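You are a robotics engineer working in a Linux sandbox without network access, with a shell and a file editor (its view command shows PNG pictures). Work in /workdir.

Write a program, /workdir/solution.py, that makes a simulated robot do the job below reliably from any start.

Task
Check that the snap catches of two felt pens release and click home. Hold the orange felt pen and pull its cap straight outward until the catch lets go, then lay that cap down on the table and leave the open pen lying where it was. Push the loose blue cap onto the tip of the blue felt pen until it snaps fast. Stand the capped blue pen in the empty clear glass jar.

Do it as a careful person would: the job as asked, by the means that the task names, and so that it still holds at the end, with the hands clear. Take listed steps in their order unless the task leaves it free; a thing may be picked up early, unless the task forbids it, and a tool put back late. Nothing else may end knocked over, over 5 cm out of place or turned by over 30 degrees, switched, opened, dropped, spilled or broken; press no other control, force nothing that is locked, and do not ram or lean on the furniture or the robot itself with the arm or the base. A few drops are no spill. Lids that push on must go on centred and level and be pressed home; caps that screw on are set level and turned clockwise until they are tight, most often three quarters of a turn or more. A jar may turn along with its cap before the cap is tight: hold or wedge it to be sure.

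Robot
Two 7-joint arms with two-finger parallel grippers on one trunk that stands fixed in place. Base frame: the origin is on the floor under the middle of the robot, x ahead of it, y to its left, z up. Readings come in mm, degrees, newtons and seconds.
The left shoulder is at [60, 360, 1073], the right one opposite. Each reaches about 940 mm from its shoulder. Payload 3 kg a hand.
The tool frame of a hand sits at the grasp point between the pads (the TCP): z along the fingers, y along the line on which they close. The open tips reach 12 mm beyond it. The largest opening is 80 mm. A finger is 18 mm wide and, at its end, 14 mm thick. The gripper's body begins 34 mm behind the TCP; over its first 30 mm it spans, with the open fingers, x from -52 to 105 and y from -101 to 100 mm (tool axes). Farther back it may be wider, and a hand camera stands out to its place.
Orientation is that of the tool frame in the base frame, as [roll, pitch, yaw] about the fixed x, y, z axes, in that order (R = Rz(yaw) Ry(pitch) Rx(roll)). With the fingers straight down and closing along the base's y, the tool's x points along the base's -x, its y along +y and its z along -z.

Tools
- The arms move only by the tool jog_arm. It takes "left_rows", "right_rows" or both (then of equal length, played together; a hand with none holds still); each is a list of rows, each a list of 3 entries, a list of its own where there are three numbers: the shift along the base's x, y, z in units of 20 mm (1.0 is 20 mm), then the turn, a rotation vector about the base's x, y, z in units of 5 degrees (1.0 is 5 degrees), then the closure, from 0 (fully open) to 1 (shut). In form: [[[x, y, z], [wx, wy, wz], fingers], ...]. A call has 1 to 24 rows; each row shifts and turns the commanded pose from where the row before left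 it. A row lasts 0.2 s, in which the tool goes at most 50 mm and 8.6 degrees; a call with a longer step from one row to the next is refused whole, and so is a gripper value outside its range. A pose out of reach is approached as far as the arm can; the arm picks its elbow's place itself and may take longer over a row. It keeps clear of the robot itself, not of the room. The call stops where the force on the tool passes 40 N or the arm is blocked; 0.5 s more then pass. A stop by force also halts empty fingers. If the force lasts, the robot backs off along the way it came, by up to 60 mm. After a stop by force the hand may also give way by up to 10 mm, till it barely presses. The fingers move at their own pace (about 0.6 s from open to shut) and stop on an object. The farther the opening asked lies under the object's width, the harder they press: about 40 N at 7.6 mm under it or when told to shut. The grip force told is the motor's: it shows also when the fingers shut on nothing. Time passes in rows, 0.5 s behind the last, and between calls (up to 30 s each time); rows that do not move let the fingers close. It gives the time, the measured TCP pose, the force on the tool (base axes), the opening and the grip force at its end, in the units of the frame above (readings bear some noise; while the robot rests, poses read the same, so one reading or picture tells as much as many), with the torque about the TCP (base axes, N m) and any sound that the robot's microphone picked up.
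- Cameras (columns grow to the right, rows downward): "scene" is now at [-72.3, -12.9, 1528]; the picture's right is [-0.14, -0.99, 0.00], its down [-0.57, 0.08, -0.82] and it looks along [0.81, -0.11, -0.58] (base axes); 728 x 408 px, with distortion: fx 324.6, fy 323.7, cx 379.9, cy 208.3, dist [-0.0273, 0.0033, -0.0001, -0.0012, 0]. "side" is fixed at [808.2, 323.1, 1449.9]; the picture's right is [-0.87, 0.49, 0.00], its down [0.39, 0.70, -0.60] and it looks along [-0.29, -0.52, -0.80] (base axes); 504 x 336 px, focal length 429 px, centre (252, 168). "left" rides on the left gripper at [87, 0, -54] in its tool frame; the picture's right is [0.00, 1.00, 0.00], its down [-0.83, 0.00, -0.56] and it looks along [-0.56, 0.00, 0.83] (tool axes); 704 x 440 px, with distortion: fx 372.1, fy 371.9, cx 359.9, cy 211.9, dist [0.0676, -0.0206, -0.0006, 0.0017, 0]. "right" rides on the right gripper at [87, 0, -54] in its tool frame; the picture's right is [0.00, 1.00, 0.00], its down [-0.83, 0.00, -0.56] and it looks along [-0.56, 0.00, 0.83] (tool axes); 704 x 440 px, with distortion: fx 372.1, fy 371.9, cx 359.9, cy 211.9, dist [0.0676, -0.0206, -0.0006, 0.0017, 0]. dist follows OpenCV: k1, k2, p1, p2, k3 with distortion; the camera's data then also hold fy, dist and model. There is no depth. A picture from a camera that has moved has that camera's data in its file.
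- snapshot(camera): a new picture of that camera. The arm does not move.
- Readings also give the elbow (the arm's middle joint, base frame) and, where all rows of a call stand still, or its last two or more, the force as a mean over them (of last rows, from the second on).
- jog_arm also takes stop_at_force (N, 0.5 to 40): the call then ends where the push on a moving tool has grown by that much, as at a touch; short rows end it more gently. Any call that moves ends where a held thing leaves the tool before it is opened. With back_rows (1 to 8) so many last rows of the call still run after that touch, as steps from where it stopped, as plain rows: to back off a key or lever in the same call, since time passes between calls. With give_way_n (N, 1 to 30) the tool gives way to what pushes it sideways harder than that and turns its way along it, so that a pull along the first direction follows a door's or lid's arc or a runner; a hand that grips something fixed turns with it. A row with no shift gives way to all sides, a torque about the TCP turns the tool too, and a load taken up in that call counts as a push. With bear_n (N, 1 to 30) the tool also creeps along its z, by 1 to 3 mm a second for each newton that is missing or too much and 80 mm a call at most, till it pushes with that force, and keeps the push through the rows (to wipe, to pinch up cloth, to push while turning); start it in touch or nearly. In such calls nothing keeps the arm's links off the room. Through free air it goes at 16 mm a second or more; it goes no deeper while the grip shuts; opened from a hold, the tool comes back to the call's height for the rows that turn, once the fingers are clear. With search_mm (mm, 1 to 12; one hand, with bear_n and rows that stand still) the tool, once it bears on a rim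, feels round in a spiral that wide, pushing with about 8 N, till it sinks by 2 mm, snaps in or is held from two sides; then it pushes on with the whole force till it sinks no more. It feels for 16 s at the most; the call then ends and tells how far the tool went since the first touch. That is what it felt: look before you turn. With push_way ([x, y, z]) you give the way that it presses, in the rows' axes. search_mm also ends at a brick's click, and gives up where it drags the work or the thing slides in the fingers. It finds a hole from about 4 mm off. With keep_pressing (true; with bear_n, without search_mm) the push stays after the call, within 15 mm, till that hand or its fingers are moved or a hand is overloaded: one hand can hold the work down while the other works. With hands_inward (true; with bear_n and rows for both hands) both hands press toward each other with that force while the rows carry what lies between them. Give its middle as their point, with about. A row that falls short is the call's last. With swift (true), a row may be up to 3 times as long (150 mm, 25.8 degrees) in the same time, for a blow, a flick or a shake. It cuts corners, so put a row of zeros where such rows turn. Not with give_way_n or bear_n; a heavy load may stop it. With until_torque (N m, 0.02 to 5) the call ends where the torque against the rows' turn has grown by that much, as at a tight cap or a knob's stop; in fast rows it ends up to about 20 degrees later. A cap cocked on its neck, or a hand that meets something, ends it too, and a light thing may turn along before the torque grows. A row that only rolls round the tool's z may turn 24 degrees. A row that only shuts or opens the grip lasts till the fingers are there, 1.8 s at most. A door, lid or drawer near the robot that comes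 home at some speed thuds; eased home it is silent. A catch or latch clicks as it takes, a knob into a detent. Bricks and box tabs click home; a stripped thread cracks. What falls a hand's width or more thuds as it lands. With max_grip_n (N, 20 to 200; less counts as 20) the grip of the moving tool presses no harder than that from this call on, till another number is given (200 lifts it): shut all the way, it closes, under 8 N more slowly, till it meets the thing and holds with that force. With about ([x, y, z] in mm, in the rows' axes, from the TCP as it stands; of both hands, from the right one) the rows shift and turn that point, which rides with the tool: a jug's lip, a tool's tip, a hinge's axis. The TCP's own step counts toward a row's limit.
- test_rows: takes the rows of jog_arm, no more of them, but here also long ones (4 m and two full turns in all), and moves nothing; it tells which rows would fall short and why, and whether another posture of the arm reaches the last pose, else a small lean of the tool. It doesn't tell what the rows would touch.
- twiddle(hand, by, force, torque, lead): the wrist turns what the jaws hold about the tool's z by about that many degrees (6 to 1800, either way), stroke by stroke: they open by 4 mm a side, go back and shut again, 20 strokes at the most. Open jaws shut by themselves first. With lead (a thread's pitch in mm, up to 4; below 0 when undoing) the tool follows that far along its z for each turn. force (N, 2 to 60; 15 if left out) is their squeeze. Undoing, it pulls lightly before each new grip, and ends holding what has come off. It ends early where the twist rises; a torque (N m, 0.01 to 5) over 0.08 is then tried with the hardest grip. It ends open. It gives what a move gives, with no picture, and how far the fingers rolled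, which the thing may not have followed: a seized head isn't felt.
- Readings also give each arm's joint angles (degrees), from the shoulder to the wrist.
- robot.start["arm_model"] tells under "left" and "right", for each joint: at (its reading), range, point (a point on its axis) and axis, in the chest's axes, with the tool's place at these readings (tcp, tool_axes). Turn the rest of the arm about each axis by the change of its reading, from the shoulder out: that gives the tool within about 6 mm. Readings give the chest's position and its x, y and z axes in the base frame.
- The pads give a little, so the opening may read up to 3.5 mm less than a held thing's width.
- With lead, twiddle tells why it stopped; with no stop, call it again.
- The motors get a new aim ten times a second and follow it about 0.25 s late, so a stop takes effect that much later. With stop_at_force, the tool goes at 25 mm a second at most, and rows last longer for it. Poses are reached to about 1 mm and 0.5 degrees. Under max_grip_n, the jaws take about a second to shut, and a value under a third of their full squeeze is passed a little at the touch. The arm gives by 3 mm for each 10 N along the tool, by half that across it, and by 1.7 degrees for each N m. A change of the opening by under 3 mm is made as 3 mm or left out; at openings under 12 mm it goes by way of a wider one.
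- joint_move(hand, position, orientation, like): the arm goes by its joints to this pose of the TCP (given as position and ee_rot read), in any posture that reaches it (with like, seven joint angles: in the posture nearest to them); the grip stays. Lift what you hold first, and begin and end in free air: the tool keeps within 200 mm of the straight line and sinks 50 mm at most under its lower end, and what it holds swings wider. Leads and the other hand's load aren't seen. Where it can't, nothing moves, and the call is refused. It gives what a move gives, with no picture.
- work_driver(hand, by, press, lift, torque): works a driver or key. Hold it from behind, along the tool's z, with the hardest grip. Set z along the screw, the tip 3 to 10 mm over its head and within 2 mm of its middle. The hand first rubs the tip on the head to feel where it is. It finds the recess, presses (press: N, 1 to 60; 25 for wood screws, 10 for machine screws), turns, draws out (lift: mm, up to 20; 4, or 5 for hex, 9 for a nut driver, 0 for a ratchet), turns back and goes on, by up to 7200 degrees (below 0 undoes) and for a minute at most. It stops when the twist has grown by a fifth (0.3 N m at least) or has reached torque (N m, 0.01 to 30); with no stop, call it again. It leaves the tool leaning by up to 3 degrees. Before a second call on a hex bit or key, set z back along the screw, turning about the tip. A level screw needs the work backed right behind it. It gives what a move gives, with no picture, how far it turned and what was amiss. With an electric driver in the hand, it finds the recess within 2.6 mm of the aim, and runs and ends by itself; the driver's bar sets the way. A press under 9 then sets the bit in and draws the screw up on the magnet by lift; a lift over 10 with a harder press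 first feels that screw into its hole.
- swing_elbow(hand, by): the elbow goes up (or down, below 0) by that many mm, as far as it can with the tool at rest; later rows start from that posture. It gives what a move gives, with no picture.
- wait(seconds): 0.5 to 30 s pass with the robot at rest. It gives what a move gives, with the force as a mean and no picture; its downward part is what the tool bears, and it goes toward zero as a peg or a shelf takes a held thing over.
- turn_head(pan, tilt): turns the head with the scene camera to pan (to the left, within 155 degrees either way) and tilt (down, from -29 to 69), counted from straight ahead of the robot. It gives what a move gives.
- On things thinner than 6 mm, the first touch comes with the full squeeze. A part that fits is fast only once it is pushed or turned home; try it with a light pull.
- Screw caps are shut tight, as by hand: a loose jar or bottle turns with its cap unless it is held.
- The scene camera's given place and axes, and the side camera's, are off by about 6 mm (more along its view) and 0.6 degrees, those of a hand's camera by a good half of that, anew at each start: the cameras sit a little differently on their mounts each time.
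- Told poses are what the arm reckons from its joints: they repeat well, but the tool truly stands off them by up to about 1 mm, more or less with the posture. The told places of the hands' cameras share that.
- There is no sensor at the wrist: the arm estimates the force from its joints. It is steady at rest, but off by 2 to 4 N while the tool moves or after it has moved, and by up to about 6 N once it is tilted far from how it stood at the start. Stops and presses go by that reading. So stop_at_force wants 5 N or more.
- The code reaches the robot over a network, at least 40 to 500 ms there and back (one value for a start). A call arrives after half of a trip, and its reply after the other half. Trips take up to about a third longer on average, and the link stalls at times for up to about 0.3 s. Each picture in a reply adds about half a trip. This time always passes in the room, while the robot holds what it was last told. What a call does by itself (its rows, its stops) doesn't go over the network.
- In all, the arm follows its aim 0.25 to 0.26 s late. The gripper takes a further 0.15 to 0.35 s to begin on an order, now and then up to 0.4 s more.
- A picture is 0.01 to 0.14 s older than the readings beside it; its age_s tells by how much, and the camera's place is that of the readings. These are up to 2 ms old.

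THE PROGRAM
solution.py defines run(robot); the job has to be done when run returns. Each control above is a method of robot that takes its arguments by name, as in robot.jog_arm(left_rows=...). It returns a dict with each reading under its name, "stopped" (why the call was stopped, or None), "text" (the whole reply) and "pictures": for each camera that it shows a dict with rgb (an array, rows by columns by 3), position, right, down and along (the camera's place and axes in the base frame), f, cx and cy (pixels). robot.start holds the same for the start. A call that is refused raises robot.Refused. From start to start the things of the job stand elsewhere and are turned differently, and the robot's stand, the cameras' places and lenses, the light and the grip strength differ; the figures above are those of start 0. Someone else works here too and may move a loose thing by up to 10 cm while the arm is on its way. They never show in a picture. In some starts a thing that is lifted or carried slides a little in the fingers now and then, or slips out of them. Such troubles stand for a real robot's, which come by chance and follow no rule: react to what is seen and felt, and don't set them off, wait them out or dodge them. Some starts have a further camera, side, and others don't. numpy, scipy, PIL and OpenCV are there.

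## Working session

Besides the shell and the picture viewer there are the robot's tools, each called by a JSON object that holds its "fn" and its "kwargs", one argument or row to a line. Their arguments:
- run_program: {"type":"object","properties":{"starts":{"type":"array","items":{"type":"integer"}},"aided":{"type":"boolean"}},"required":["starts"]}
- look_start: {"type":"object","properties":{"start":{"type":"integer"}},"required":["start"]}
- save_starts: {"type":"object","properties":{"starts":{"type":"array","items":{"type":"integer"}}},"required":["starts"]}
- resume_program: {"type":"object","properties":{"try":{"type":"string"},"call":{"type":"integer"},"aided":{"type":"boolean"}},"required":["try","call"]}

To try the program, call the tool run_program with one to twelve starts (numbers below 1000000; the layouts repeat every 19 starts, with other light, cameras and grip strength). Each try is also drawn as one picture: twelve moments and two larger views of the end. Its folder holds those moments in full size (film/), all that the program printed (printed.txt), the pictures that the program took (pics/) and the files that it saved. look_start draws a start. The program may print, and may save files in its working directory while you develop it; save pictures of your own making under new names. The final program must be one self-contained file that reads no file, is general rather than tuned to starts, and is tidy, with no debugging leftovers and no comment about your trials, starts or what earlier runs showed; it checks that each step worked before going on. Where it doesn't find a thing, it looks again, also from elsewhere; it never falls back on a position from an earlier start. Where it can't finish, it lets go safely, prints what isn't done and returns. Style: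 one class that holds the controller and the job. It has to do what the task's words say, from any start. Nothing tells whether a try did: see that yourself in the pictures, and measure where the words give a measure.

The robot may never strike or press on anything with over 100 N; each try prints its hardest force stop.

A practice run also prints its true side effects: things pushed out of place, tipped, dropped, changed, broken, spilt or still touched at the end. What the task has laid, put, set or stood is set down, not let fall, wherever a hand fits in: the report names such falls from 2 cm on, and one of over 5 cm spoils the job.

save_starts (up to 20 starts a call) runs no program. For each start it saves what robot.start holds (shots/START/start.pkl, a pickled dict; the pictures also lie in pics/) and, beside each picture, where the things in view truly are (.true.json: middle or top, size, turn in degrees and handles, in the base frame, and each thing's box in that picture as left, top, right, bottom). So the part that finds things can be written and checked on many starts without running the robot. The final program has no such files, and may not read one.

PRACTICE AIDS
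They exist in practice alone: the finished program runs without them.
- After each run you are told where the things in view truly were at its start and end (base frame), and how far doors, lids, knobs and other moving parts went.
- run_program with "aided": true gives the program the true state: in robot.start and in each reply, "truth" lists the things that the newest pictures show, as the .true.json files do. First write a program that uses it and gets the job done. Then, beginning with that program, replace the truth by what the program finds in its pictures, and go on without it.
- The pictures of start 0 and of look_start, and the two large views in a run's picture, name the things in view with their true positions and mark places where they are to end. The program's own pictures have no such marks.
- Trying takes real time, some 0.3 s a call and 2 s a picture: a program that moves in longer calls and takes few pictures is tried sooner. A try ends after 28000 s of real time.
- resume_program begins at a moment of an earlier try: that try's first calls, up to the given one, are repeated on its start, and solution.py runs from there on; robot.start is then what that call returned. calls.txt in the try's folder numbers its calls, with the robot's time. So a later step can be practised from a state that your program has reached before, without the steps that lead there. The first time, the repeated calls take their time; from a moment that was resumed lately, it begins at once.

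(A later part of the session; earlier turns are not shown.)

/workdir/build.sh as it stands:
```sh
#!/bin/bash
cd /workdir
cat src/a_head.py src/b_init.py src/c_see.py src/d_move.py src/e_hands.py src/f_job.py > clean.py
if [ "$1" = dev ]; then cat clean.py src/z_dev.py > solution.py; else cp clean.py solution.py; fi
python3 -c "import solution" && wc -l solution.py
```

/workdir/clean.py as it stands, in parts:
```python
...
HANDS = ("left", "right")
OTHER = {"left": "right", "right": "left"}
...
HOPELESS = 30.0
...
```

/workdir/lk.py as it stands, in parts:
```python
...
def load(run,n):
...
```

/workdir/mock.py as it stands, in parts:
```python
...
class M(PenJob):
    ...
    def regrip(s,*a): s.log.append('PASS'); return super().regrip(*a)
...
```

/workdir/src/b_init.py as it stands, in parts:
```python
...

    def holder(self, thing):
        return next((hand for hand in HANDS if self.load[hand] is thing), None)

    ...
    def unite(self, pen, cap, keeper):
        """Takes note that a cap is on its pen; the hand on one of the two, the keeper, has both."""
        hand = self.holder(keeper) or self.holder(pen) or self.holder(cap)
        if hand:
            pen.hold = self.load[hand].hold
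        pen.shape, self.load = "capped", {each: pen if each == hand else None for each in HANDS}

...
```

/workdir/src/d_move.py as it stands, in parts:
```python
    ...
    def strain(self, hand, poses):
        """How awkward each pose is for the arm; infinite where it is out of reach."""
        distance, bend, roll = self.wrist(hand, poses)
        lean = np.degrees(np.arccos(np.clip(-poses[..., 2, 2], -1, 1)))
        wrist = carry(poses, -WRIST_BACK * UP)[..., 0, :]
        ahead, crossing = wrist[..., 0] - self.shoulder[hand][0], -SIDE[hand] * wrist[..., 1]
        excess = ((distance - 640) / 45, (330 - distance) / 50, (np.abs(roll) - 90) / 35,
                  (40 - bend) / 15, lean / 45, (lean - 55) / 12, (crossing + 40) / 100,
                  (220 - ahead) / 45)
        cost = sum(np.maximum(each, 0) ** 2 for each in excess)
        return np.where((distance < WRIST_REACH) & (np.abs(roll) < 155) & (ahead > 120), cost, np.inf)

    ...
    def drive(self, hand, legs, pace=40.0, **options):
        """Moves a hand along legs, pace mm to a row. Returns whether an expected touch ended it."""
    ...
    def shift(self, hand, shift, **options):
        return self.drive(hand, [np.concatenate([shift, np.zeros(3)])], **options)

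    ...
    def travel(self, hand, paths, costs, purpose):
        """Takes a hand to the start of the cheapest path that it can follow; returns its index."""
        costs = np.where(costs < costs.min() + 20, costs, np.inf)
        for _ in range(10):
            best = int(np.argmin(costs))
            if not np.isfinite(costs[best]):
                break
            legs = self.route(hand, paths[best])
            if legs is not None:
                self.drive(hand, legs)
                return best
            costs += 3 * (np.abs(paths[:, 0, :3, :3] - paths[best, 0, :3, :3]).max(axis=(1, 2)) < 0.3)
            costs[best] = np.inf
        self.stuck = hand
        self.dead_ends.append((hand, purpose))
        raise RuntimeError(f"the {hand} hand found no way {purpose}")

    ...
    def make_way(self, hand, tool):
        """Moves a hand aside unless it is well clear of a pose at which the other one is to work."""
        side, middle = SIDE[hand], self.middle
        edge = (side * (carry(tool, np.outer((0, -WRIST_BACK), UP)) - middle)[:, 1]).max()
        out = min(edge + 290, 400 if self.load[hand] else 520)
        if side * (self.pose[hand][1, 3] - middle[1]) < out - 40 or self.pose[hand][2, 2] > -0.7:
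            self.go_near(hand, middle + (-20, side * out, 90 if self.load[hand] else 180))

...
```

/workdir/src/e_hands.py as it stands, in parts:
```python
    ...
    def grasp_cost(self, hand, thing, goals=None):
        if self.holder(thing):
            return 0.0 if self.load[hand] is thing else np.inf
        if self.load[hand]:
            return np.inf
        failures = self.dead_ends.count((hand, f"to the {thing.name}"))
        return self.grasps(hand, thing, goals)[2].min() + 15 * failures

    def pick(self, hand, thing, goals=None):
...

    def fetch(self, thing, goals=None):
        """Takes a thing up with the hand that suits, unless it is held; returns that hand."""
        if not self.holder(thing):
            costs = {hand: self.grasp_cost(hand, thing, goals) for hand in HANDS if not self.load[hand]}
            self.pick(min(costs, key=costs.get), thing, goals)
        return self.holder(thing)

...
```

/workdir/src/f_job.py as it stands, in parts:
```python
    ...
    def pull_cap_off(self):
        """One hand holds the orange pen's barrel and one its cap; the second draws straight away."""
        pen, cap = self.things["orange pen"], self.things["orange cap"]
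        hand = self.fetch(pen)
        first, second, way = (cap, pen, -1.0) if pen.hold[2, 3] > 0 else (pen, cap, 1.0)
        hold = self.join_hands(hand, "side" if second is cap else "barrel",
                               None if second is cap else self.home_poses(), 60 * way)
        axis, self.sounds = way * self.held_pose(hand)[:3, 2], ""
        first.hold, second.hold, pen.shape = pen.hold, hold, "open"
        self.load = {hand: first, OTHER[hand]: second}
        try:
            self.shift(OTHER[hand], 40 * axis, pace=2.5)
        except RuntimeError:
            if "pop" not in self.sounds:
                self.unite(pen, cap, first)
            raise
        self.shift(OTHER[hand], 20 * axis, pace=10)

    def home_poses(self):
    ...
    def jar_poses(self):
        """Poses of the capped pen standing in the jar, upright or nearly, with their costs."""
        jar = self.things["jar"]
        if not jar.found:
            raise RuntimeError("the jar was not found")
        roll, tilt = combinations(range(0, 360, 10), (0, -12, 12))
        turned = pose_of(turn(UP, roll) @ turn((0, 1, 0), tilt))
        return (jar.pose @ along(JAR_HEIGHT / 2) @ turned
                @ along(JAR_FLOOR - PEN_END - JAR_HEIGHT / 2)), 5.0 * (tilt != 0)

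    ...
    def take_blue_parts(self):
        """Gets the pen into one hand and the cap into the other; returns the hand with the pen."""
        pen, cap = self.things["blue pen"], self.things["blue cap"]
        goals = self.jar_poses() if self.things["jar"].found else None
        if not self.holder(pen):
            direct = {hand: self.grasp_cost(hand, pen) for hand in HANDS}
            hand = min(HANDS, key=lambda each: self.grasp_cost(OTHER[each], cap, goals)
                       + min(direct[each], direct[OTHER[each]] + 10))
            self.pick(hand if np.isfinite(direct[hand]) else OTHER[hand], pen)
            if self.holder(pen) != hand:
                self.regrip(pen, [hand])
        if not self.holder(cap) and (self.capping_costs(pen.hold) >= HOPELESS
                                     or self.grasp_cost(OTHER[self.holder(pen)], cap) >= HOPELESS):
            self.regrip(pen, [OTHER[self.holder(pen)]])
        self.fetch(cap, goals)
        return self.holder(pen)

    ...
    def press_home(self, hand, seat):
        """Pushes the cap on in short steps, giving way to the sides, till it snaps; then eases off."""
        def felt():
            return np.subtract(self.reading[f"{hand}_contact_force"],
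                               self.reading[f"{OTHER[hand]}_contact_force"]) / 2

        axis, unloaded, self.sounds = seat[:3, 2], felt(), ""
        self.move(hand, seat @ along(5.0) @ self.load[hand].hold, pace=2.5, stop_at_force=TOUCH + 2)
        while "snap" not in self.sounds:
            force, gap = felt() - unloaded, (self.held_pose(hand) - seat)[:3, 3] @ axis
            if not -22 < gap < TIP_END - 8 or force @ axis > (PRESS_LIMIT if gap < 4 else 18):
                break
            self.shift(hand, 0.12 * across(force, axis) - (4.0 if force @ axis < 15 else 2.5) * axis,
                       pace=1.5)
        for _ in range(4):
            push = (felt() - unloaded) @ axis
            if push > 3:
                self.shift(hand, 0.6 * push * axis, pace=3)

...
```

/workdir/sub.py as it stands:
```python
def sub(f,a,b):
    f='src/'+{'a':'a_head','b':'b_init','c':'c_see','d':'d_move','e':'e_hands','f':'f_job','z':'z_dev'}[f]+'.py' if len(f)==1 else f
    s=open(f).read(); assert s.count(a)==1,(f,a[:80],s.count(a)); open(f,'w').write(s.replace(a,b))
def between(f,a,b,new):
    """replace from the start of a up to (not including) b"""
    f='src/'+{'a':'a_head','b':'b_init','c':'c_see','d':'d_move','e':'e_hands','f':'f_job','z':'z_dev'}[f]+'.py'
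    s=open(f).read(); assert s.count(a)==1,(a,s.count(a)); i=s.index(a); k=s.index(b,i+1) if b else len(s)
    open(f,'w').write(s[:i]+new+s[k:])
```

```bash
cd /workdir; python3 - <<'E'
from sub import *
sub('d','''        excess = ((distance - 640) / 45, (330 - distance) / 50, (np.abs(roll) - 90) / 35,
                  (40 - bend) / 15, lean / 45, (lean - 55) / 12, (crossing + 40) / 100,
                  (220 - ahead) / 45)
''','''        excess = ((distance - 640) / 45, (distance - 685) / 8, (330 - distance) / 50,
                  (np.abs(roll) - 90) / 35, (40 - bend) / 15, lean / 45, (lean - 55) / 12,
                  (crossing + 40) / 100, (220 - ahead) / 45)
''')
sub('f','5.0 * (tilt != 0)','10.0 * (tilt != 0)')
sub('d','''                self.drive(hand, legs)
                return best''','''                self.drive(hand, legs, pace=25 if self.load[hand] else 40)
                return best''')
sub('d','(-20, side * out, 90 if self.load[hand] else 180)','(0, side * out, 70 if self.load[hand] else 180)')
sub('f','''            direct = {hand: self.grasp_cost(hand, pen) for hand in HANDS}
            hand = min(HANDS, key=lambda each: self.grasp_cost(OTHER[each], cap, goals)
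                       + min(direct[each], direct[OTHER[each]] + 10))
            self.pick(hand if np.isfinite(direct[hand]) else OTHER[hand], pen)
            if self.holder(pen) != hand:
                self.regrip(pen, [hand])
''','''            for_pen = {hand: self.grasp_cost(hand, pen) for hand in HANDS}
            for_cap = {hand: self.grasp_cost(OTHER[hand], cap, goals) for hand in HANDS}
            hand = min(HANDS, key=lambda each: for_cap[each] + min(for_pen[each], for_pen[OTHER[each]] + 10))
            if for_pen[hand] + for_cap[hand] < HOPELESS:
                self.fetch(cap, goals, [OTHER[hand]])
            if self.fetch(pen, hands=[hand if np.isfinite(for_pen[hand]) else OTHER[hand]]) != hand:
                self.regrip(pen, [hand])
''')
sub('e','''    def fetch(self, thing, goals=None):
        """Takes a thing up with the hand that suits, unless it is held; returns that hand."""
        if not self.holder(thing):
            costs = {hand: self.grasp_cost(hand, thing, goals) for hand in HANDS if not self.load[hand]}
            self.pick(min(costs, key=costs.get), thing, goals)
''','''    def fetch(self, thing, goals=None, hands=HANDS):
        """Takes a thing up with the hand that suits best, unless it is held; returns that hand."""
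        if not self.holder(thing):
            costs = {hand: self.grasp_cost(hand, thing, goals) for hand in hands if not self.load[hand]}
            if not costs:
                raise RuntimeError(f"no hand is free for the {thing.name}")
            self.pick(min(costs, key=costs.get), thing, goals)
''')
sub('f','''        try:
            self.shift(OTHER[hand], 40 * axis, pace=2.5)
        except RuntimeError:
            if "pop" not in self.sounds:
                self.unite(pen, cap, first)
            raise
''','''        unloaded, slack = self.felt(hand), False
        try:
            self.shift(OTHER[hand], 40 * axis, pace=2.5)
            slack = (self.felt(hand) - unloaded) @ axis < 10
        finally:
            if not (slack or "pop" in self.sounds):
                self.unite(pen, cap, first)
        if pen.shape == "capped":
            raise RuntimeError("the orange cap did not come off")
''')
sub('f','''        def felt():
            return np.subtract(self.reading[f"{hand}_contact_force"],
                               self.reading[f"{OTHER[hand]}_contact_force"]) / 2

        axis, unloaded, self.sounds = seat[:3, 2], felt(), ""
''','''        axis, unloaded, self.sounds = seat[:3, 2], self.felt(hand), ""
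''')
sub('f','force, gap = felt() - unloaded','force, gap = self.felt(hand) - unloaded')
sub('f','push = (felt() - unloaded)','push = (self.felt(hand) - unloaded)')
sub('b','''    def holder(self, thing):''','''    def felt(self, hand):
        """The force that the other hand puts on this one, from both arms' readings."""
        return np.subtract(self.reading[f"{hand}_contact_force"],
                           self.reading[f"{OTHER[hand]}_contact_force"]) / 2

    def holder(self, thing):''')
E
./build.sh dev; python3 mock.py $(seq 0 18) | grep -v "job is done"
```

```text
1490 solution.py
0 l:2 l:2 l:4 r:2 r:2 l:1 l:5 l:5 r:5 r:4 r:3 l:2 l:1 sim 126s calls 71 cpu 3s
1 l:8 l:8 l:10 r:6 r:3 l:2 l:3 l:3 r:2 r:2 r:3 l:1 l:0 sim 145s calls 73 cpu 3s
2 l:3 l:2 l:5 r:3 r:3 l:2 l:3 l:3 r:3 r:2 r:4 l:2 l:0 sim 142s calls 74 cpu 3s
3 l:2 l:2 l:4 r:3 r:2 l:1 r:2 r:2 PASS r:3 l:4 l:4 r:3 r:2 l:1 r:1 r:0 sim 151s calls 85 cpu 4s
4 l:2 l:2 l:4 r:2 r:2 l:1 r:2 r:2 PASS r:3 l:4 l:4 r:3 r:3 l:1 r:1 r:1 sim 151s calls 85 cpu 4s
5 l:2 l:2 l:4 r:2 r:3 l:1 l:4 l:3 r:2 r:2 r:3 l:1 l:1 sim 130s calls 70 cpu 3s
6 l:2 l:2 l:4 r:2 r:3 l:1 l:4 l:4 r:2 r:2 r:3 l:1 l:1 sim 123s calls 70 cpu 3s
7 l:2 l:2 l:4 r:2 r:3 l:1 l:5 l:4 r:6 r:5 r:3 l:2 l:1 sim 134s calls 71 cpu 3s
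8 l:5 l:5 l:11 r:5 r:3 l:1 l:4 l:4 r:2 r:2 r:3 l:1 l:0 sim 125s calls 70 cpu 3s
9 l:2 l:2 l:4 r:2 r:3 l:1 l:3 l:3 r:2 r:2 r:3 l:1 l:0 sim 131s calls 70 cpu 3s
10 l:10 l:10 l:16 r:14 l:2 PASS r:5 l:16 l:15 l:8 l:2 l:2 r:2 r:2 r:3 l:1 l:0 sim 165s calls 85 cpu 8s
11 l:2 l:2 l:4 r:2 r:12 l:2 l:6 l:5 r:2 r:2 r:3 l:1 l:0 sim 139s calls 72 cpu 3s
12 l:2 l:2 l:4 r:2 r:2 l:1 l:5 l:5 r:2 r:2 r:3 l:1 l:1 sim 124s calls 70 cpu 3s
13 l:6 l:5 l:11 r:7 r:3 l:2 l:3 l:3 r:2 r:2 r:3 l:1 l:0 sim 133s calls 71 cpu 3s
14 l:2 l:2 l:4 r:3 r:3 l:1 r:5 r:4 l:19 l:18 l:3 r:1 r:1 sim 133s calls 70 cpu 3s
15 l:2 l:2 l:4 r:2 r:5 l:3 r:2 r:2 PASS r:5 l:3 l:3 r:4 r:3 l:1 r:1 r:0 sim 153s calls 84 cpu 4s
16 l:2 l:2 l:4 r:2 r:6 l:1 l:11 l:11 r:2 r:2 r:3 l:1 l:0 sim 135s calls 71 cpu 3s
17 l:2 l:2 l:4 r:2 r:3 l:1 l:10 l:10 r:2 r:2 r:3 l:2 l:7 sim 129s calls 70 cpu 3s
18 l:2 l:2 l:4 r:3 r:3 l:2 l:2 l:2 r:2 r:2 r:3 l:1 l:0 sim 123s calls 70 cpu 3s
```

```bash
cd /workdir; python3 - <<'E'
from sub import *
sub('f','''            hand = min(HANDS, key=lambda each: for_cap[each] + min(for_pen[each], for_pen[OTHER[each]] + 10))
            if for_pen[hand] + for_cap[hand] < HOPELESS:
                self.fetch(cap, goals, [OTHER[hand]])
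            if self.fetch(pen, hands=[hand if np.isfinite(for_pen[hand]) else OTHER[hand]]) != hand:
                self.regrip(pen, [hand])
''','''            plans = {(taker, hand): for_pen[taker] + for_cap[hand] + 10 * (taker != hand)
                     for taker in HANDS for hand in HANDS}
            taker, hand = min(plans, key=plans.get)
            if taker == hand and plans[taker, hand] < HOPELESS:
                self.fetch(cap, goals, [OTHER[hand]])
            if self.fetch(pen, hands=[taker]) != hand:
                self.regrip(pen, [hand])
''')
E
./build.sh dev; python3 mock.py 0 3 4 10 14 15 16 17 | grep -v "job is done"
```

```text
1492 solution.py
0 l:2 l:2 l:4 r:2 r:2 l:1 l:5 l:5 r:5 r:4 r:3 l:2 l:1 sim 126s calls 71 cpu 3s
3 l:2 l:2 l:4 r:3 r:2 l:1 r:2 r:2 PASS r:3 l:4 l:4 r:3 r:2 l:1 r:1 r:0 sim 151s calls 85 cpu 4s
4 l:2 l:2 l:4 r:2 r:2 l:1 r:2 r:2 PASS r:3 l:4 l:4 r:3 r:3 l:1 r:1 r:1 sim 151s calls 85 cpu 4s
10 l:10 l:10 l:16 r:14 l:2 PASS r:5 l:16 l:15 l:8 l:2 l:2 r:2 r:2 r:3 l:1 l:0 sim 165s calls 85 cpu 8s
14 l:2 l:2 l:4 r:3 r:3 l:1 r:2 r:2 PASS r:3 l:3 l:3 r:5 r:4 l:1 r:1 r:1 sim 158s calls 85 cpu 4s
15 l:2 l:2 l:4 r:2 r:5 l:3 r:2 r:2 PASS r:5 l:3 l:3 r:4 r:3 l:1 r:1 r:0 sim 153s calls 84 cpu 4s
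16 l:2 l:2 l:4 r:2 r:6 l:1 l:11 l:11 r:2 r:2 r:3 l:1 l:0 sim 135s calls 71 cpu 3s
17 l:2 l:2 l:4 r:2 r:3 l:1 l:10 l:10 r:2 r:2 r:3 l:2 l:7 sim 129s calls 70 cpu 3s
```

{"fn": "run_program", "kwargs": {
  "starts": [38,39,41,42,43,44,45,51,52,55,78,48]
}}

```text
start 38: the program ran to its end; ended at 178 s after 142 calls; force stops 0; side effects: none; picture: runs/019_start38/film.png
truly, at the start (base frame, mm): felt pen middle [666.0, 96.0, 727.0], turned -90.0 degrees; felt pen middle [666.0, -200.0, 727.0], turned -90.0 degrees; water jar top [740.0, -109.0, 724.0], turned -16.0 degrees; felt pen lid middle [615.0, 94.0, 728.0], turned -90.0 degrees; felt pen lid middle [650.0, -130.0, 739.0], turned -90.0 degrees; spin art machine on-off key middle [863.0, -421.0, 755.0], slid to -0.0 (shut 0.0, open 4.0); blank plywood gift tag middle [880.0, 118.0, 721.0], turned -90.0 degrees; water jar middle [740.0, -109.0, 762.0], turned -16.0 degrees; scratch art board middle [892.0, 290.0, 721.0], turned -90.0 degrees
truly, at the end (base frame, mm): felt pen middle [666.0, 96.0, 727.0], turned -87.0 degrees; felt pen middle [740.0, -106.0, 788.0], turned -131.0 degrees; water jar top [740.0, -109.0, 724.0], turned -16.0 degrees; felt pen lid middle [740.0, -106.0, 840.0], turned -108.0 degrees; felt pen lid middle [665.0, 10.0, 728.0], turned -90.0 degrees; water jar middle [740.0, -109.0, 762.0], turned -16.0 degrees; blank plywood gift tag middle [880.0, 118.0, 721.0], turned -90.0 degrees; wooden disc middle [896.0, -202.0, 722.0], turned -90.0 degrees
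truly, parts that move: spin art machine on-off key slides from 0 (shut) to 4 (open) mm: -0 at the start, -0 to -0 on the way, -0 at the end; glue gun on-off key slides from 0 (shut) to 4 (open) mm: -0 at the start, -0 to -0 on the way, -0 at the end; spin art machine turntable turns from 0 (shut) to 360 (open) degrees: 0 at the start, 0 to 0 on the way, 0 at the end; glue gun trigger slides from 0 (shut) to 8 (open) mm: -0 at the start, -0 to -0 on the way, -0 at the end
The job is done.

start 39: the program ran to its end; ended at 219 s after 162 calls; force stops 0; side effects: none; picture: runs/019_start39/film.png
truly, at the start (base frame, mm): felt pen middle [716.0, 146.0, 727.0], turned -90.0 degrees; felt pen middle [716.0, -150.0, 727.0], turned -90.0 degrees; water jar top [743.0, 218.0, 724.0], turned 79.0 degrees; felt pen lid middle [700.0, -80.0, 739.0], turned -90.0 degrees; felt pen lid middle [665.0, 144.0, 728.0], turned -90.0 degrees; water jar middle [743.0, 218.0, 762.0], turned 79.0 degrees
truly, at the end (base frame, mm): felt pen middle [709.0, 146.0, 727.0], turned -87.0 degrees; felt pen middle [746.0, 221.0, 788.0], turned -160.0 degrees; water jar top [743.0, 218.0, 724.0], turned 79.0 degrees; felt pen lid middle [746.0, 221.0, 840.0], turned -146.0 degrees; felt pen lid middle [720.0, 88.0, 728.0], turned 120.0 degrees; water jar middle [743.0, 218.0, 762.0], turned 79.0 degrees; blank plywood gift tag middle [930.0, 168.0, 721.0], turned -90.0 degrees; wooden disc middle [946.0, -152.0, 722.0], turned -90.0 degrees
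truly, parts that move: spin art machine on-off key slides from 0 (shut) to 4 (open) mm: -0 at the start, -0 to -0 on the way, -0 at the end; spin art machine turntable turns from 0 (shut) to 360 (open) degrees: 0 at the start, 0 to 0 on the way, 0 at the end; glue gun on-off key slides from 0 (shut) to 4 (open) mm: -0 at the start, -0 to -0 on the way, -0 at the end; glue gun trigger slides from 0 (shut) to 8 (open) mm: -0 at the start, -0 to -0 on the way, -0 at the end
The job is done.

start 41: the program ran to its end; ended at 202 s after 171 calls; force stops 0; side effects: none; picture: runs/019_start41/film.png
truly, at the start (base frame, mm): felt pen middle [716.0, 96.0, 727.0], turned -90.0 degrees; felt pen middle [716.0, -200.0, 727.0], turned -90.0 degrees; water jar top [845.0, -199.0, 724.0], turned -135.0 degrees; felt pen lid middle [665.0, 94.0, 728.0], turned -90.0 degrees; felt pen lid middle [700.0, -130.0, 739.0], turned -90.0 degrees; blank plywood gift tag middle [930.0, 118.0, 721.0], turned -90.0 degrees
truly, at the end (base frame, mm): felt pen middle [715.0, 98.0, 727.0], turned -87.0 degrees; felt pen middle [837.0, -201.0, 788.0], turned 107.0 degrees; water jar top [845.0, -199.0, 724.0], turned -135.0 degrees; felt pen lid middle [836.0, -201.0, 840.0], turned -93.0 degrees; water jar middle [845.0, -199.0, 762.0], turned -135.0 degrees; felt pen lid middle [697.0, -5.0, 728.0], turned -30.0 degrees; wooden disc middle [946.0, -202.0, 722.0], turned -90.0 degrees; blank plywood gift tag middle [930.0, 118.0, 721.0], turned -90.0 degrees; scratch art board middle [942.0, 290.0, 721.0], turned -90.0 degrees; spin art machine on-off key middle [913.0, -421.0, 755.0], slid to -0.0 (shut 0.0, open 4.0); rechargeable cell middle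 [1035.0, -289.0, 768.0], turned -90.0 degrees; craft stick frame middle [970.0, -50.0, 722.0], turned -90.0 degrees; wooden stylus middle [1002.0, 290.0, 724.0], turned -90.0 degrees; ink pad middle [1022.0, 118.0, 726.0], turned -90.0 degrees; glue gun trigger middle [1075.0, -76.0, 812.0], slid to -0.0 (shut 0.0, open 8.0)
truly, parts that move: spin art machine on-off key slides from 0 (shut) to 4 (open) mm: -0 at the start, -0 to -0 on the way, -0 at the end; glue gun on-off key slides from 0 (shut) to 4 (open) mm: -0 at the start, -0 to -0 on the way, -0 at the end; spin art machine turntable turns from 0 (shut) to 360 (open) degrees: 0 at the start, 0 to 0 on the way, 0 at the end; glue gun trigger slides from 0 (shut) to 8 (open) mm: -0 at the start, -0 to -0 on the way, -0 at the end
The job is done.

start 42: the program ran to its end; ended at 181 s after 168 calls; force stops 0; side effects: none; picture: runs/019_start42/film.png
truly, at the start (base frame, mm): felt pen middle [716.0, 96.0, 727.0], turned -90.0 degrees; felt pen middle [716.0, -200.0, 727.0], turned -90.0 degrees; water jar top [832.0, -90.0, 724.0], turned 62.0 degrees; felt pen lid middle [665.0, 94.0, 728.0], turned -90.0 degrees; felt pen lid middle [700.0, -130.0, 739.0], turned -90.0 degrees; water jar middle [832.0, -90.0, 762.0], turned 62.0 degrees
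truly, at the end (base frame, mm): felt pen middle [715.0, 98.0, 727.0], turned -87.0 degrees; felt pen middle [825.0, -93.0, 788.0], turned 117.0 degrees; water jar top [832.0, -90.0, 724.0], turned 62.0 degrees; felt pen lid middle [825.0, -93.0, 840.0], turned -83.0 degrees; felt pen lid middle [690.0, 0.0, 728.0], turned 151.0 degrees; water jar middle [832.0, -90.0, 762.0], turned 62.0 degrees; blank plywood gift tag middle [930.0, 118.0, 721.0], turned -90.0 degrees; wooden disc middle [946.0, -202.0, 722.0], turned -90.0 degrees
truly, parts that move: spin art machine on-off key slides from 0 (shut) to 4 (open) mm: -0 at the start, -0 to -0 on the way, -0 at the end; glue gun on-off key slides from 0 (shut) to 4 (open) mm: -0 at the start, -0 to -0 on the way, -0 at the end; spin art machine turntable turns from 0 (shut) to 360 (open) degrees: 0 at the start, 0 to 0 on the way, 0 at the end; glue gun trigger slides from 0 (shut) to 8 (open) mm: -0 at the start, -0 to -0 on the way, -0 at the end
The job is done.

start 43: the program ran to its end; ended at 175 s after 152 calls; force stops 0; side effects: none; picture: runs/019_start43/film.png
truly, at the start (base frame, mm): felt pen middle [716.0, 146.0, 727.0], turned -90.0 degrees; felt pen middle [716.0, -150.0, 727.0], turned -90.0 degrees; water jar top [822.0, 60.0, 724.0], turned -42.0 degrees; felt pen lid middle [700.0, -80.0, 739.0], turned -90.0 degrees; felt pen lid middle [665.0, 144.0, 728.0], turned -90.0 degrees; water jar middle [822.0, 60.0, 762.0], turned -42.0 degrees; spin art machine on-off key middle [913.0, -371.0, 755.0], slid to -0.0 (shut 0.0, open 4.0); wooden disc middle [946.0, -152.0, 722.0], turned -90.0 degrees; blank plywood gift tag middle [930.0, 168.0, 721.0], turned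 -90.0 degrees; scratch art board middle [942.0, 340.0, 721.0], turned -90.0 degrees
truly, at the end (base frame, mm): felt pen middle [716.0, 146.0, 727.0], turned -87.0 degrees; felt pen middle [817.0, 61.0, 788.0], turned -49.0 degrees; water jar top [822.0, 60.0, 724.0], turned -42.0 degrees; felt pen lid middle [816.0, 62.0, 840.0], turned -46.0 degrees; felt pen lid middle [700.0, -16.0, 728.0], turned -31.0 degrees; water jar middle [822.0, 60.0, 762.0], turned -42.0 degrees; blank plywood gift tag middle [930.0, 168.0, 721.0], turned -90.0 degrees; wooden disc middle [946.0, -152.0, 722.0], turned -90.0 degrees
truly, parts that move: spin art machine on-off key slides from 0 (shut) to 4 (open) mm: -0 at the start, -0 to -0 on the way, -0 at the end; glue gun on-off key slides from 0 (shut) to 4 (open) mm: -0 at the start, -0 to -0 on the way, -0 at the end; glue gun trigger slides from 0 (shut) to 8 (open) mm: -0 at the start, -0 to -0 on the way, -0 at the end; spin art machine turntable turns from 0 (shut) to 360 (open) degrees: 0 at the start, 0 to 0 on the way, 0 at the end
Setback: the blue cap did not snap on.
The job is done.

start 44: the program ran to its end; ended at 152 s after 139 calls; force stops 0; side effects: none; picture: runs/019_start44/film.png
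truly, at the start (base frame, mm): felt pen middle [716.0, 147.0, 727.0], turned -90.0 degrees; felt pen middle [716.0, -150.0, 727.0], turned -90.0 degrees; water jar top [814.0, 17.0, 724.0], turned -39.0 degrees; felt pen lid middle [665.0, 144.0, 728.0], turned -90.0 degrees; felt pen lid middle [700.0, -80.0, 739.0], turned -90.0 degrees; water jar middle [814.0, 17.0, 762.0], turned -39.0 degrees
truly, at the end (base frame, mm): felt pen middle [714.0, 149.0, 727.0], turned -87.0 degrees; felt pen middle [811.0, 18.0, 788.0], turned -50.0 degrees; water jar top [814.0, 17.0, 724.0], turned -39.0 degrees; felt pen lid middle [812.0, 18.0, 840.0], turned -90.0 degrees; felt pen lid middle [696.0, -13.0, 728.0], turned -30.0 degrees; water jar middle [814.0, 17.0, 762.0], turned -39.0 degrees; blank plywood gift tag middle [930.0, 168.0, 721.0], turned -90.0 degrees; wooden disc middle [946.0, -152.0, 722.0], turned -90.0 degrees
truly, parts that move: spin art machine on-off key slides from 0 (shut) to 4 (open) mm: -0 at the start, -0 to -0 on the way, -0 at the end; glue gun on-off key slides from 0 (shut) to 4 (open) mm: -0 at the start, -0 to -0 on the way, -0 at the end; spin art machine turntable turns from 0 (shut) to 360 (open) degrees: 0 at the start, 0 to 0 on the way, 0 at the end; glue gun trigger slides from 0 (shut) to 8 (open) mm: -0 at the start, -0 to -0 on the way, -0 at the end
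The job is done.

start 45: the program ran to its end; ended at 171 s after 141 calls; force stops 0; side effects: none; picture: runs/019_start45/film.png
truly, at the start (base frame, mm): felt pen middle [716.0, 146.0, 727.0], turned -90.0 degrees; felt pen middle [716.0, -150.0, 727.0], turned -90.0 degrees; water jar top [772.0, -63.0, 724.0], turned 65.0 degrees; felt pen lid middle [665.0, 144.0, 728.0], turned -90.0 degrees; felt pen lid middle [700.0, -80.0, 739.0], turned -90.0 degrees; water jar middle [772.0, -63.0, 762.0], turned 65.0 degrees; spin art machine on-off key middle [913.0, -371.0, 755.0], slid to -0.0 (shut 0.0, open 4.0); scratch art board middle [942.0, 340.0, 721.0], turned -90.0 degrees; blank plywood gift tag middle [930.0, 168.0, 721.0], turned -90.0 degrees
truly, at the end (base frame, mm): felt pen middle [715.0, 149.0, 727.0], turned -87.0 degrees; felt pen middle [770.0, -60.0, 788.0], turned -142.0 degrees; water jar top [772.0, -63.0, 724.0], turned 65.0 degrees; felt pen lid middle [770.0, -60.0, 840.0], turned -140.0 degrees; felt pen lid middle [679.0, 26.0, 728.0], turned 0.0 degrees; water jar middle [772.0, -63.0, 762.0], turned 65.0 degrees; blank plywood gift tag middle [930.0, 168.0, 721.0], turned -90.0 degrees; wooden disc middle [946.0, -152.0, 722.0], turned -90.0 degrees
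truly, parts that move: spin art machine on-off key slides from 0 (shut) to 4 (open) mm: -0 at the start, -0 to -0 on the way, -0 at the end; spin art machine turntable turns from 0 (shut) to 360 (open) degrees: 0 at the start, 0 to 0 on the way, 0 at the end; glue gun on-off key slides from 0 (shut) to 4 (open) mm: -0 at the start, -0 to -0 on the way, -0 at the end; spin art machine paint arm turns from 0 (shut) to 90 (open) degrees: 0 at the start, 0 to 0 on the way, 0 at the end; glue gun trigger slides from 0 (shut) to 8 (open) mm: -0 at the start, -0 to -0 on the way, -0 at the end
The job is done.

start 51: the program ran to its end; ended at 211 s after 162 calls; force stops 0; side effects: none; picture: runs/019_start51/film.png
truly, at the start (base frame, mm): felt pen middle [666.0, 147.0, 727.0], turned -90.0 degrees; felt pen middle [666.0, -150.0, 727.0], turned -90.0 degrees; water jar top [705.0, 42.0, 724.0], turned 72.0 degrees; felt pen lid middle [650.0, -80.0, 739.0], turned -90.0 degrees; felt pen lid middle [615.0, 144.0, 728.0], turned -90.0 degrees; water jar middle [705.0, 42.0, 762.0], turned 72.0 degrees; spin art machine on-off key middle [863.0, -371.0, 755.0], slid to -0.0 (shut 0.0, open 4.0); wooden disc middle [896.0, -152.0, 722.0], turned -90.0 degrees
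truly, at the end (base frame, mm): felt pen middle [667.0, 149.0, 727.0], turned -87.0 degrees; felt pen middle [707.0, 46.0, 788.0], turned -150.0 degrees; water jar top [705.0, 42.0, 724.0], turned 72.0 degrees; felt pen lid middle [707.0, 45.0, 840.0], turned -126.0 degrees; water jar middle [705.0, 42.0, 762.0], turned 72.0 degrees; felt pen lid middle [611.0, -16.0, 728.0], turned -90.0 degrees; blank plywood gift tag middle [880.0, 168.0, 721.0], turned -90.0 degrees; wooden disc middle [896.0, -152.0, 722.0], turned -90.0 degrees; spin art machine on-off key middle [863.0, -371.0, 755.0], slid to -0.0 (shut 0.0, open 4.0)
truly, parts that move: spin art machine on-off key slides from 0 (shut) to 4 (open) mm: -0 at the start, -0 to -0 on the way, -0 at the end; spin art machine turntable turns from 0 (shut) to 360 (open) degrees: 0 at the start, 0 to 0 on the way, 0 at the end; glue gun on-off key slides from 0 (shut) to 4 (open) mm: -0 at the start, -0 to -0 on the way, -0 at the end
Setback: the left hand found no way to a free place.
The job is done.

start 52: the program ran to its end; ended at 261 s after 180 calls; force stops 0; side effects: none; picture: runs/019_start52/film.png
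truly, at the start (base frame, mm): felt pen middle [716.0, 146.0, 727.0], turned -90.0 degrees; felt pen middle [716.0, -150.0, 727.0], turned -90.0 degrees; water jar top [853.0, -26.0, 724.0], turned 14.0 degrees; felt pen lid middle [665.0, 144.0, 728.0], turned -90.0 degrees; felt pen lid middle [700.0, -80.0, 739.0], turned -90.0 degrees; blank plywood gift tag middle [930.0, 168.0, 721.0], turned -90.0 degrees; scratch art board middle [942.0, 340.0, 721.0], turned -90.0 degrees
truly, at the end (base frame, mm): felt pen middle [715.0, 148.0, 727.0], turned -87.0 degrees; felt pen middle [853.0, -28.0, 788.0], turned 32.0 degrees; water jar top [853.0, -26.0, 724.0], turned 14.0 degrees; felt pen lid middle [853.0, -28.0, 840.0], turned -130.0 degrees; felt pen lid middle [702.0, -19.0, 728.0], turned -29.0 degrees; water jar middle [853.0, -26.0, 762.0], turned 14.0 degrees; spin art machine on-off key middle [913.0, -371.0, 755.0], slid to -0.0 (shut 0.0, open 4.0); wooden disc middle [946.0, -152.0, 722.0], turned -90.0 degrees; blank plywood gift tag middle [930.0, 168.0, 721.0], turned -90.0 degrees; rechargeable cell middle [1035.0, -239.0, 768.0], turned -90.0 degrees; scratch art board middle [942.0, 340.0, 721.0], turned -90.0 degrees; spin art machine turntable middle [1035.0, -365.0, 758.0], turned to 0.0 degrees (shut 0.0, open 360.0); spin art machine middle [1017.0, -356.0, 769.0], turned -90.0 degrees; craft stick frame middle [970.0, 0.0, 722.0], turned -90.0 degrees; ink pad middle [1022.0, 168.0, 726.0], turned -90.0 degrees; wooden disc middle [1046.0, -152.0, 722.0], turned -90.0 degrees
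truly, parts that move: spin art machine on-off key slides from 0 (shut) to 4 (open) mm: -0 at the start, -0 to -0 on the way, -0 at the end; spin art machine turntable turns from 0 (shut) to 360 (open) degrees: 0 at the start, 0 to 0 on the way, 0 at the end; glue gun on-off key slides from 0 (shut) to 4 (open) mm: -0 at the start, -0 to -0 on the way, -0 at the end; glue gun trigger slides from 0 (shut) to 8 (open) mm: -0 at the start, -0 to -0 on the way, -0 at the end
The job is done.

start 55: the program ran to its end; ended at 487 s after 429 calls; force stops 0; side effects: none; picture: runs/019_start55/film.png
truly, at the start (base frame, mm): felt pen middle [666.0, 146.0, 727.0], turned -90.0 degrees; felt pen middle [666.0, -150.0, 727.0], turned -90.0 degrees; water jar top [792.0, -121.0, 724.0], turned 177.0 degrees; felt pen lid middle [615.0, 144.0, 728.0], turned -90.0 degrees; felt pen lid middle [650.0, -80.0, 739.0], turned -90.0 degrees; blank plywood gift tag middle [880.0, 168.0, 721.0], turned -90.0 degrees; spin art machine on-off key middle [863.0, -371.0, 755.0], slid to -0.0 (shut 0.0, open 4.0); scratch art board middle [892.0, 340.0, 721.0], turned -90.0 degrees; water jar middle [792.0, -121.0, 762.0], turned 177.0 degrees; wooden stylus middle [952.0, 340.0, 724.0], turned -90.0 degrees
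truly, at the end (base frame, mm): felt pen middle [664.0, 146.0, 727.0], turned -87.0 degrees; felt pen middle [657.0, -96.0, 727.0], turned -170.0 degrees; water jar top [792.0, -121.0, 724.0], turned 177.0 degrees; water jar middle [792.0, -121.0, 762.0], turned 177.0 degrees; felt pen lid middle [674.0, 34.0, 728.0], turned 62.0 degrees; felt pen lid middle [690.0, 124.0, 728.0], turned -87.0 degrees; wooden disc middle [896.0, -152.0, 722.0], turned -90.0 degrees; craft stick frame middle [920.0, 0.0, 722.0], turned -90.0 degrees; blank plywood gift tag middle [880.0, 168.0, 721.0], turned -90.0 degrees; spin art machine on-off key middle [863.0, -371.0, 755.0], slid to -0.0 (shut 0.0, open 4.0); glue gun middle [1025.0, -7.0, 796.0], turned -90.0 degrees; ink pad middle [972.0, 168.0, 726.0], turned -90.0 degrees; scratch art board middle [892.0, 340.0, 721.0], turned -90.0 degrees; spin art machine middle [967.0, -356.0, 769.0], turned -90.0 degrees; spin art machine turntable middle [985.0, -365.0, 758.0], turned to 0.0 degrees (shut 0.0, open 360.0)
truly, parts that move: spin art machine on-off key slides from 0 (shut) to 4 (open) mm: -0 at the start, -0 to -0 on the way, -0 at the end; spin art machine turntable turns from 0 (shut) to 360 (open) degrees: 0 at the start, 0 to 0 on the way, 0 at the end; glue gun on-off key slides from 0 (shut) to 4 (open) mm: -0 at the start, -0 to -0 on the way, -0 at the end; spin art machine paint arm turns from 0 (shut) to 90 (open) degrees: 0 at the start, 0 to 0 on the way, 0 at the end; glue gun trigger slides from 0 (shut) to 8 (open) mm: -0 at the start, -0 to -0 on the way, -0 at the end
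Setback: the blue cap slipped out of the left hand.
Setback: the left hand found no way to the blue cap.
Setback: the right hand found no way to the blue cap.
Setback: the left hand found no way to the blue cap.
Setback: the right hand found no way to the blue cap.
Setback: the left hand found no way to the blue cap.
Setback: the left hand found no way to the blue cap.
Not done: snapping the blue cap on; standing the blue pen in the jar.

start 78: the program ran to its end; ended at 207 s after 153 calls; force stops 0; side effects: none; picture: runs/019_start78/film.png
truly, at the start (base frame, mm): felt pen middle [316.0, 146.0, 727.0], turned -90.0 degrees; felt pen middle [316.0, -150.0, 727.0], turned -90.0 degrees; water jar top [468.0, 64.0, 724.0], turned -171.0 degrees; scratch art board middle [542.0, 340.0, 721.0], turned -90.0 degrees; rechargeable cell middle [635.0, -239.0, 768.0], turned -90.0 degrees; blank plywood gift tag middle [530.0, 168.0, 721.0], turned -90.0 degrees; wooden stylus middle [602.0, 340.0, 724.0], turned -90.0 degrees; spin art machine on-off key middle [513.0, -371.0, 755.0], slid to -0.0 (shut 0.0, open 4.0); water jar middle [468.0, 64.0, 762.0], turned -171.0 degrees; spin art machine turntable middle [635.0, -365.0, 758.0], turned to 0.0 degrees (shut 0.0, open 360.0); ink pad middle [622.0, 168.0, 726.0], turned -90.0 degrees; clay slug middle [670.0, 300.0, 735.0], turned -90.0 degrees; clay slug middle [670.0, 248.0, 735.0], turned -90.0 degrees; wooden disc middle [546.0, -152.0, 722.0], turned -90.0 degrees; spin art machine middle [617.0, -356.0, 769.0], turned -90.0 degrees; fish picture disc middle [590.0, 440.0, 721.0], turned -90.0 degrees
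truly, at the end (base frame, mm): felt pen middle [314.0, 149.0, 727.0], turned -87.0 degrees; felt pen middle [470.0, 65.0, 788.0], turned -91.0 degrees; water jar top [468.0, 64.0, 724.0], turned -171.0 degrees; felt pen lid middle [470.0, 65.0, 839.0], turned -140.0 degrees; felt pen lid middle [317.0, 48.0, 728.0], turned 120.0 degrees; water jar middle [468.0, 64.0, 762.0], turned -171.0 degrees; wooden disc middle [546.0, -152.0, 722.0], turned -90.0 degrees; spin art machine on-off key middle [513.0, -371.0, 755.0], slid to -0.0 (shut 0.0, open 4.0); blank plywood gift tag middle [530.0, 168.0, 721.0], turned -90.0 degrees; craft stick frame middle [570.0, 0.0, 722.0], turned -90.0 degrees; rechargeable cell middle [635.0, -239.0, 768.0], turned -90.0 degrees; glue gun trigger middle [675.0, -26.0, 812.0], slid to -0.0 (shut 0.0, open 8.0); wooden disc middle [646.0, -152.0, 722.0], turned -90.0 degrees; glue gun middle [675.0, -7.0, 796.0], turned -90.0 degrees; scratch art board middle [542.0, 340.0, 721.0], turned -90.0 degrees; ink pad middle [622.0, 168.0, 726.0], turned -90.0 degrees
truly, parts that move: spin art machine on-off key slides from 0 (shut) to 4 (open) mm: -0 at the start, -0 to -0 on the way, -0 at the end; spin art machine turntable turns from 0 (shut) to 360 (open) degrees: 0 at the start, 0 to 0 on the way, 0 at the end; glue gun trigger slides from 0 (shut) to 8 (open) mm: -0 at the start, -0 to -0 on the way, -0 at the end; spin art machine red paint pump slides from 0 (shut) to 4 (open) mm: -0 at the start, -0 to -0 on the way, -0 at the end; spin art machine paint arm turns from 0 (shut) to 90 (open) degrees: 0 at the start, 0 to 0 on the way, 0 at the end; spin art machine blue paint pump slides from 0 (shut) to 4 (open) mm: -0 at the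 start, -0 to -0 on the way, -0 at the end; glue gun on-off key slides from 0 (shut) to 4 (open) mm: -0 at the start, -0 to -0 on the way, -0 at the end
The job is done.

start 48: the program ran to its end; ended at 257 s after 175 calls; force stops 0; side effects: none; picture: runs/019_start48/film.png
truly, at the start (base frame, mm): felt pen middle [666.0, 196.0, 727.0], turned -90.0 degrees; felt pen middle [666.0, -100.0, 727.0], turned -90.0 degrees; water jar top [681.0, 110.0, 724.0], turned -145.0 degrees; felt pen lid middle [650.0, -30.0, 739.0], turned -90.0 degrees; felt pen lid middle [615.0, 194.0, 728.0], turned -90.0 degrees; spin art machine on-off key middle [863.0, -321.0, 755.0], slid to -0.0 (shut 0.0, open 4.0); water jar middle [681.0, 110.0, 762.0], turned -145.0 degrees; wooden disc middle [896.0, -102.0, 722.0], turned -90.0 degrees; rechargeable cell middle [985.0, -189.0, 768.0], turned -90.0 degrees; spin art machine turntable middle [985.0, -315.0, 758.0], turned to 0.0 degrees (shut 0.0, open 360.0); spin art machine middle [967.0, -306.0, 769.0], turned -90.0 degrees; wooden disc middle [996.0, -102.0, 722.0], turned -90.0 degrees
truly, at the end (base frame, mm): felt pen middle [676.0, 198.0, 727.0], turned -87.0 degrees; felt pen middle [683.0, 111.0, 788.0], turned -26.0 degrees; water jar top [681.0, 110.0, 724.0], turned -145.0 degrees; felt pen lid middle [683.0, 111.0, 840.0], turned 107.0 degrees; felt pen lid middle [670.0, 258.0, 728.0], turned 121.0 degrees; water jar middle [681.0, 110.0, 762.0], turned -145.0 degrees; blank plywood gift tag middle [880.0, 218.0, 721.0], turned -90.0 degrees; spin art machine on-off key middle [863.0, -321.0, 755.0], slid to -0.0 (shut 0.0, open 4.0); wooden disc middle [896.0, -102.0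, 722.0], turned -90.0 degrees; scratch art board middle [892.0, 390.0, 721.0], turned -90.0 degrees; rechargeable cell middle [985.0, -189.0, 768.0], turned -90.0 degrees; ink pad middle [972.0, 218.0, 726.0], turned -90.0 degrees; wooden stylus middle [952.0, 390.0, 724.0], turned -90.0 degrees; spin art machine turntable middle [985.0, -315.0, 758.0], turned to 0.0 degrees (shut 0.0, open 360.0); craft stick frame middle [920.0, 50.0, 722.0], turned -90.0 degrees; glue gun trigger middle [1025.0, 24.0, 812.0], slid to -0.0 (shut 0.0, open 8.0)
truly, parts that move: spin art machine on-off key slides from 0 (shut) to 4 (open) mm: -0 at the start, -0 to -0 on the way, -0 at the end; spin art machine turntable turns from 0 (shut) to 360 (open) degrees: 0 at the start, 0 to 0 on the way, 0 at the end; glue gun on-off key slides from 0 (shut) to 4 (open) mm: -0 at the start, -0 to -0 on the way, -0 at the end; glue gun trigger slides from 0 (shut) to 8 (open) mm: -0 at the start, -0 to -0 on the way, -0 at the end
The job is done.
```

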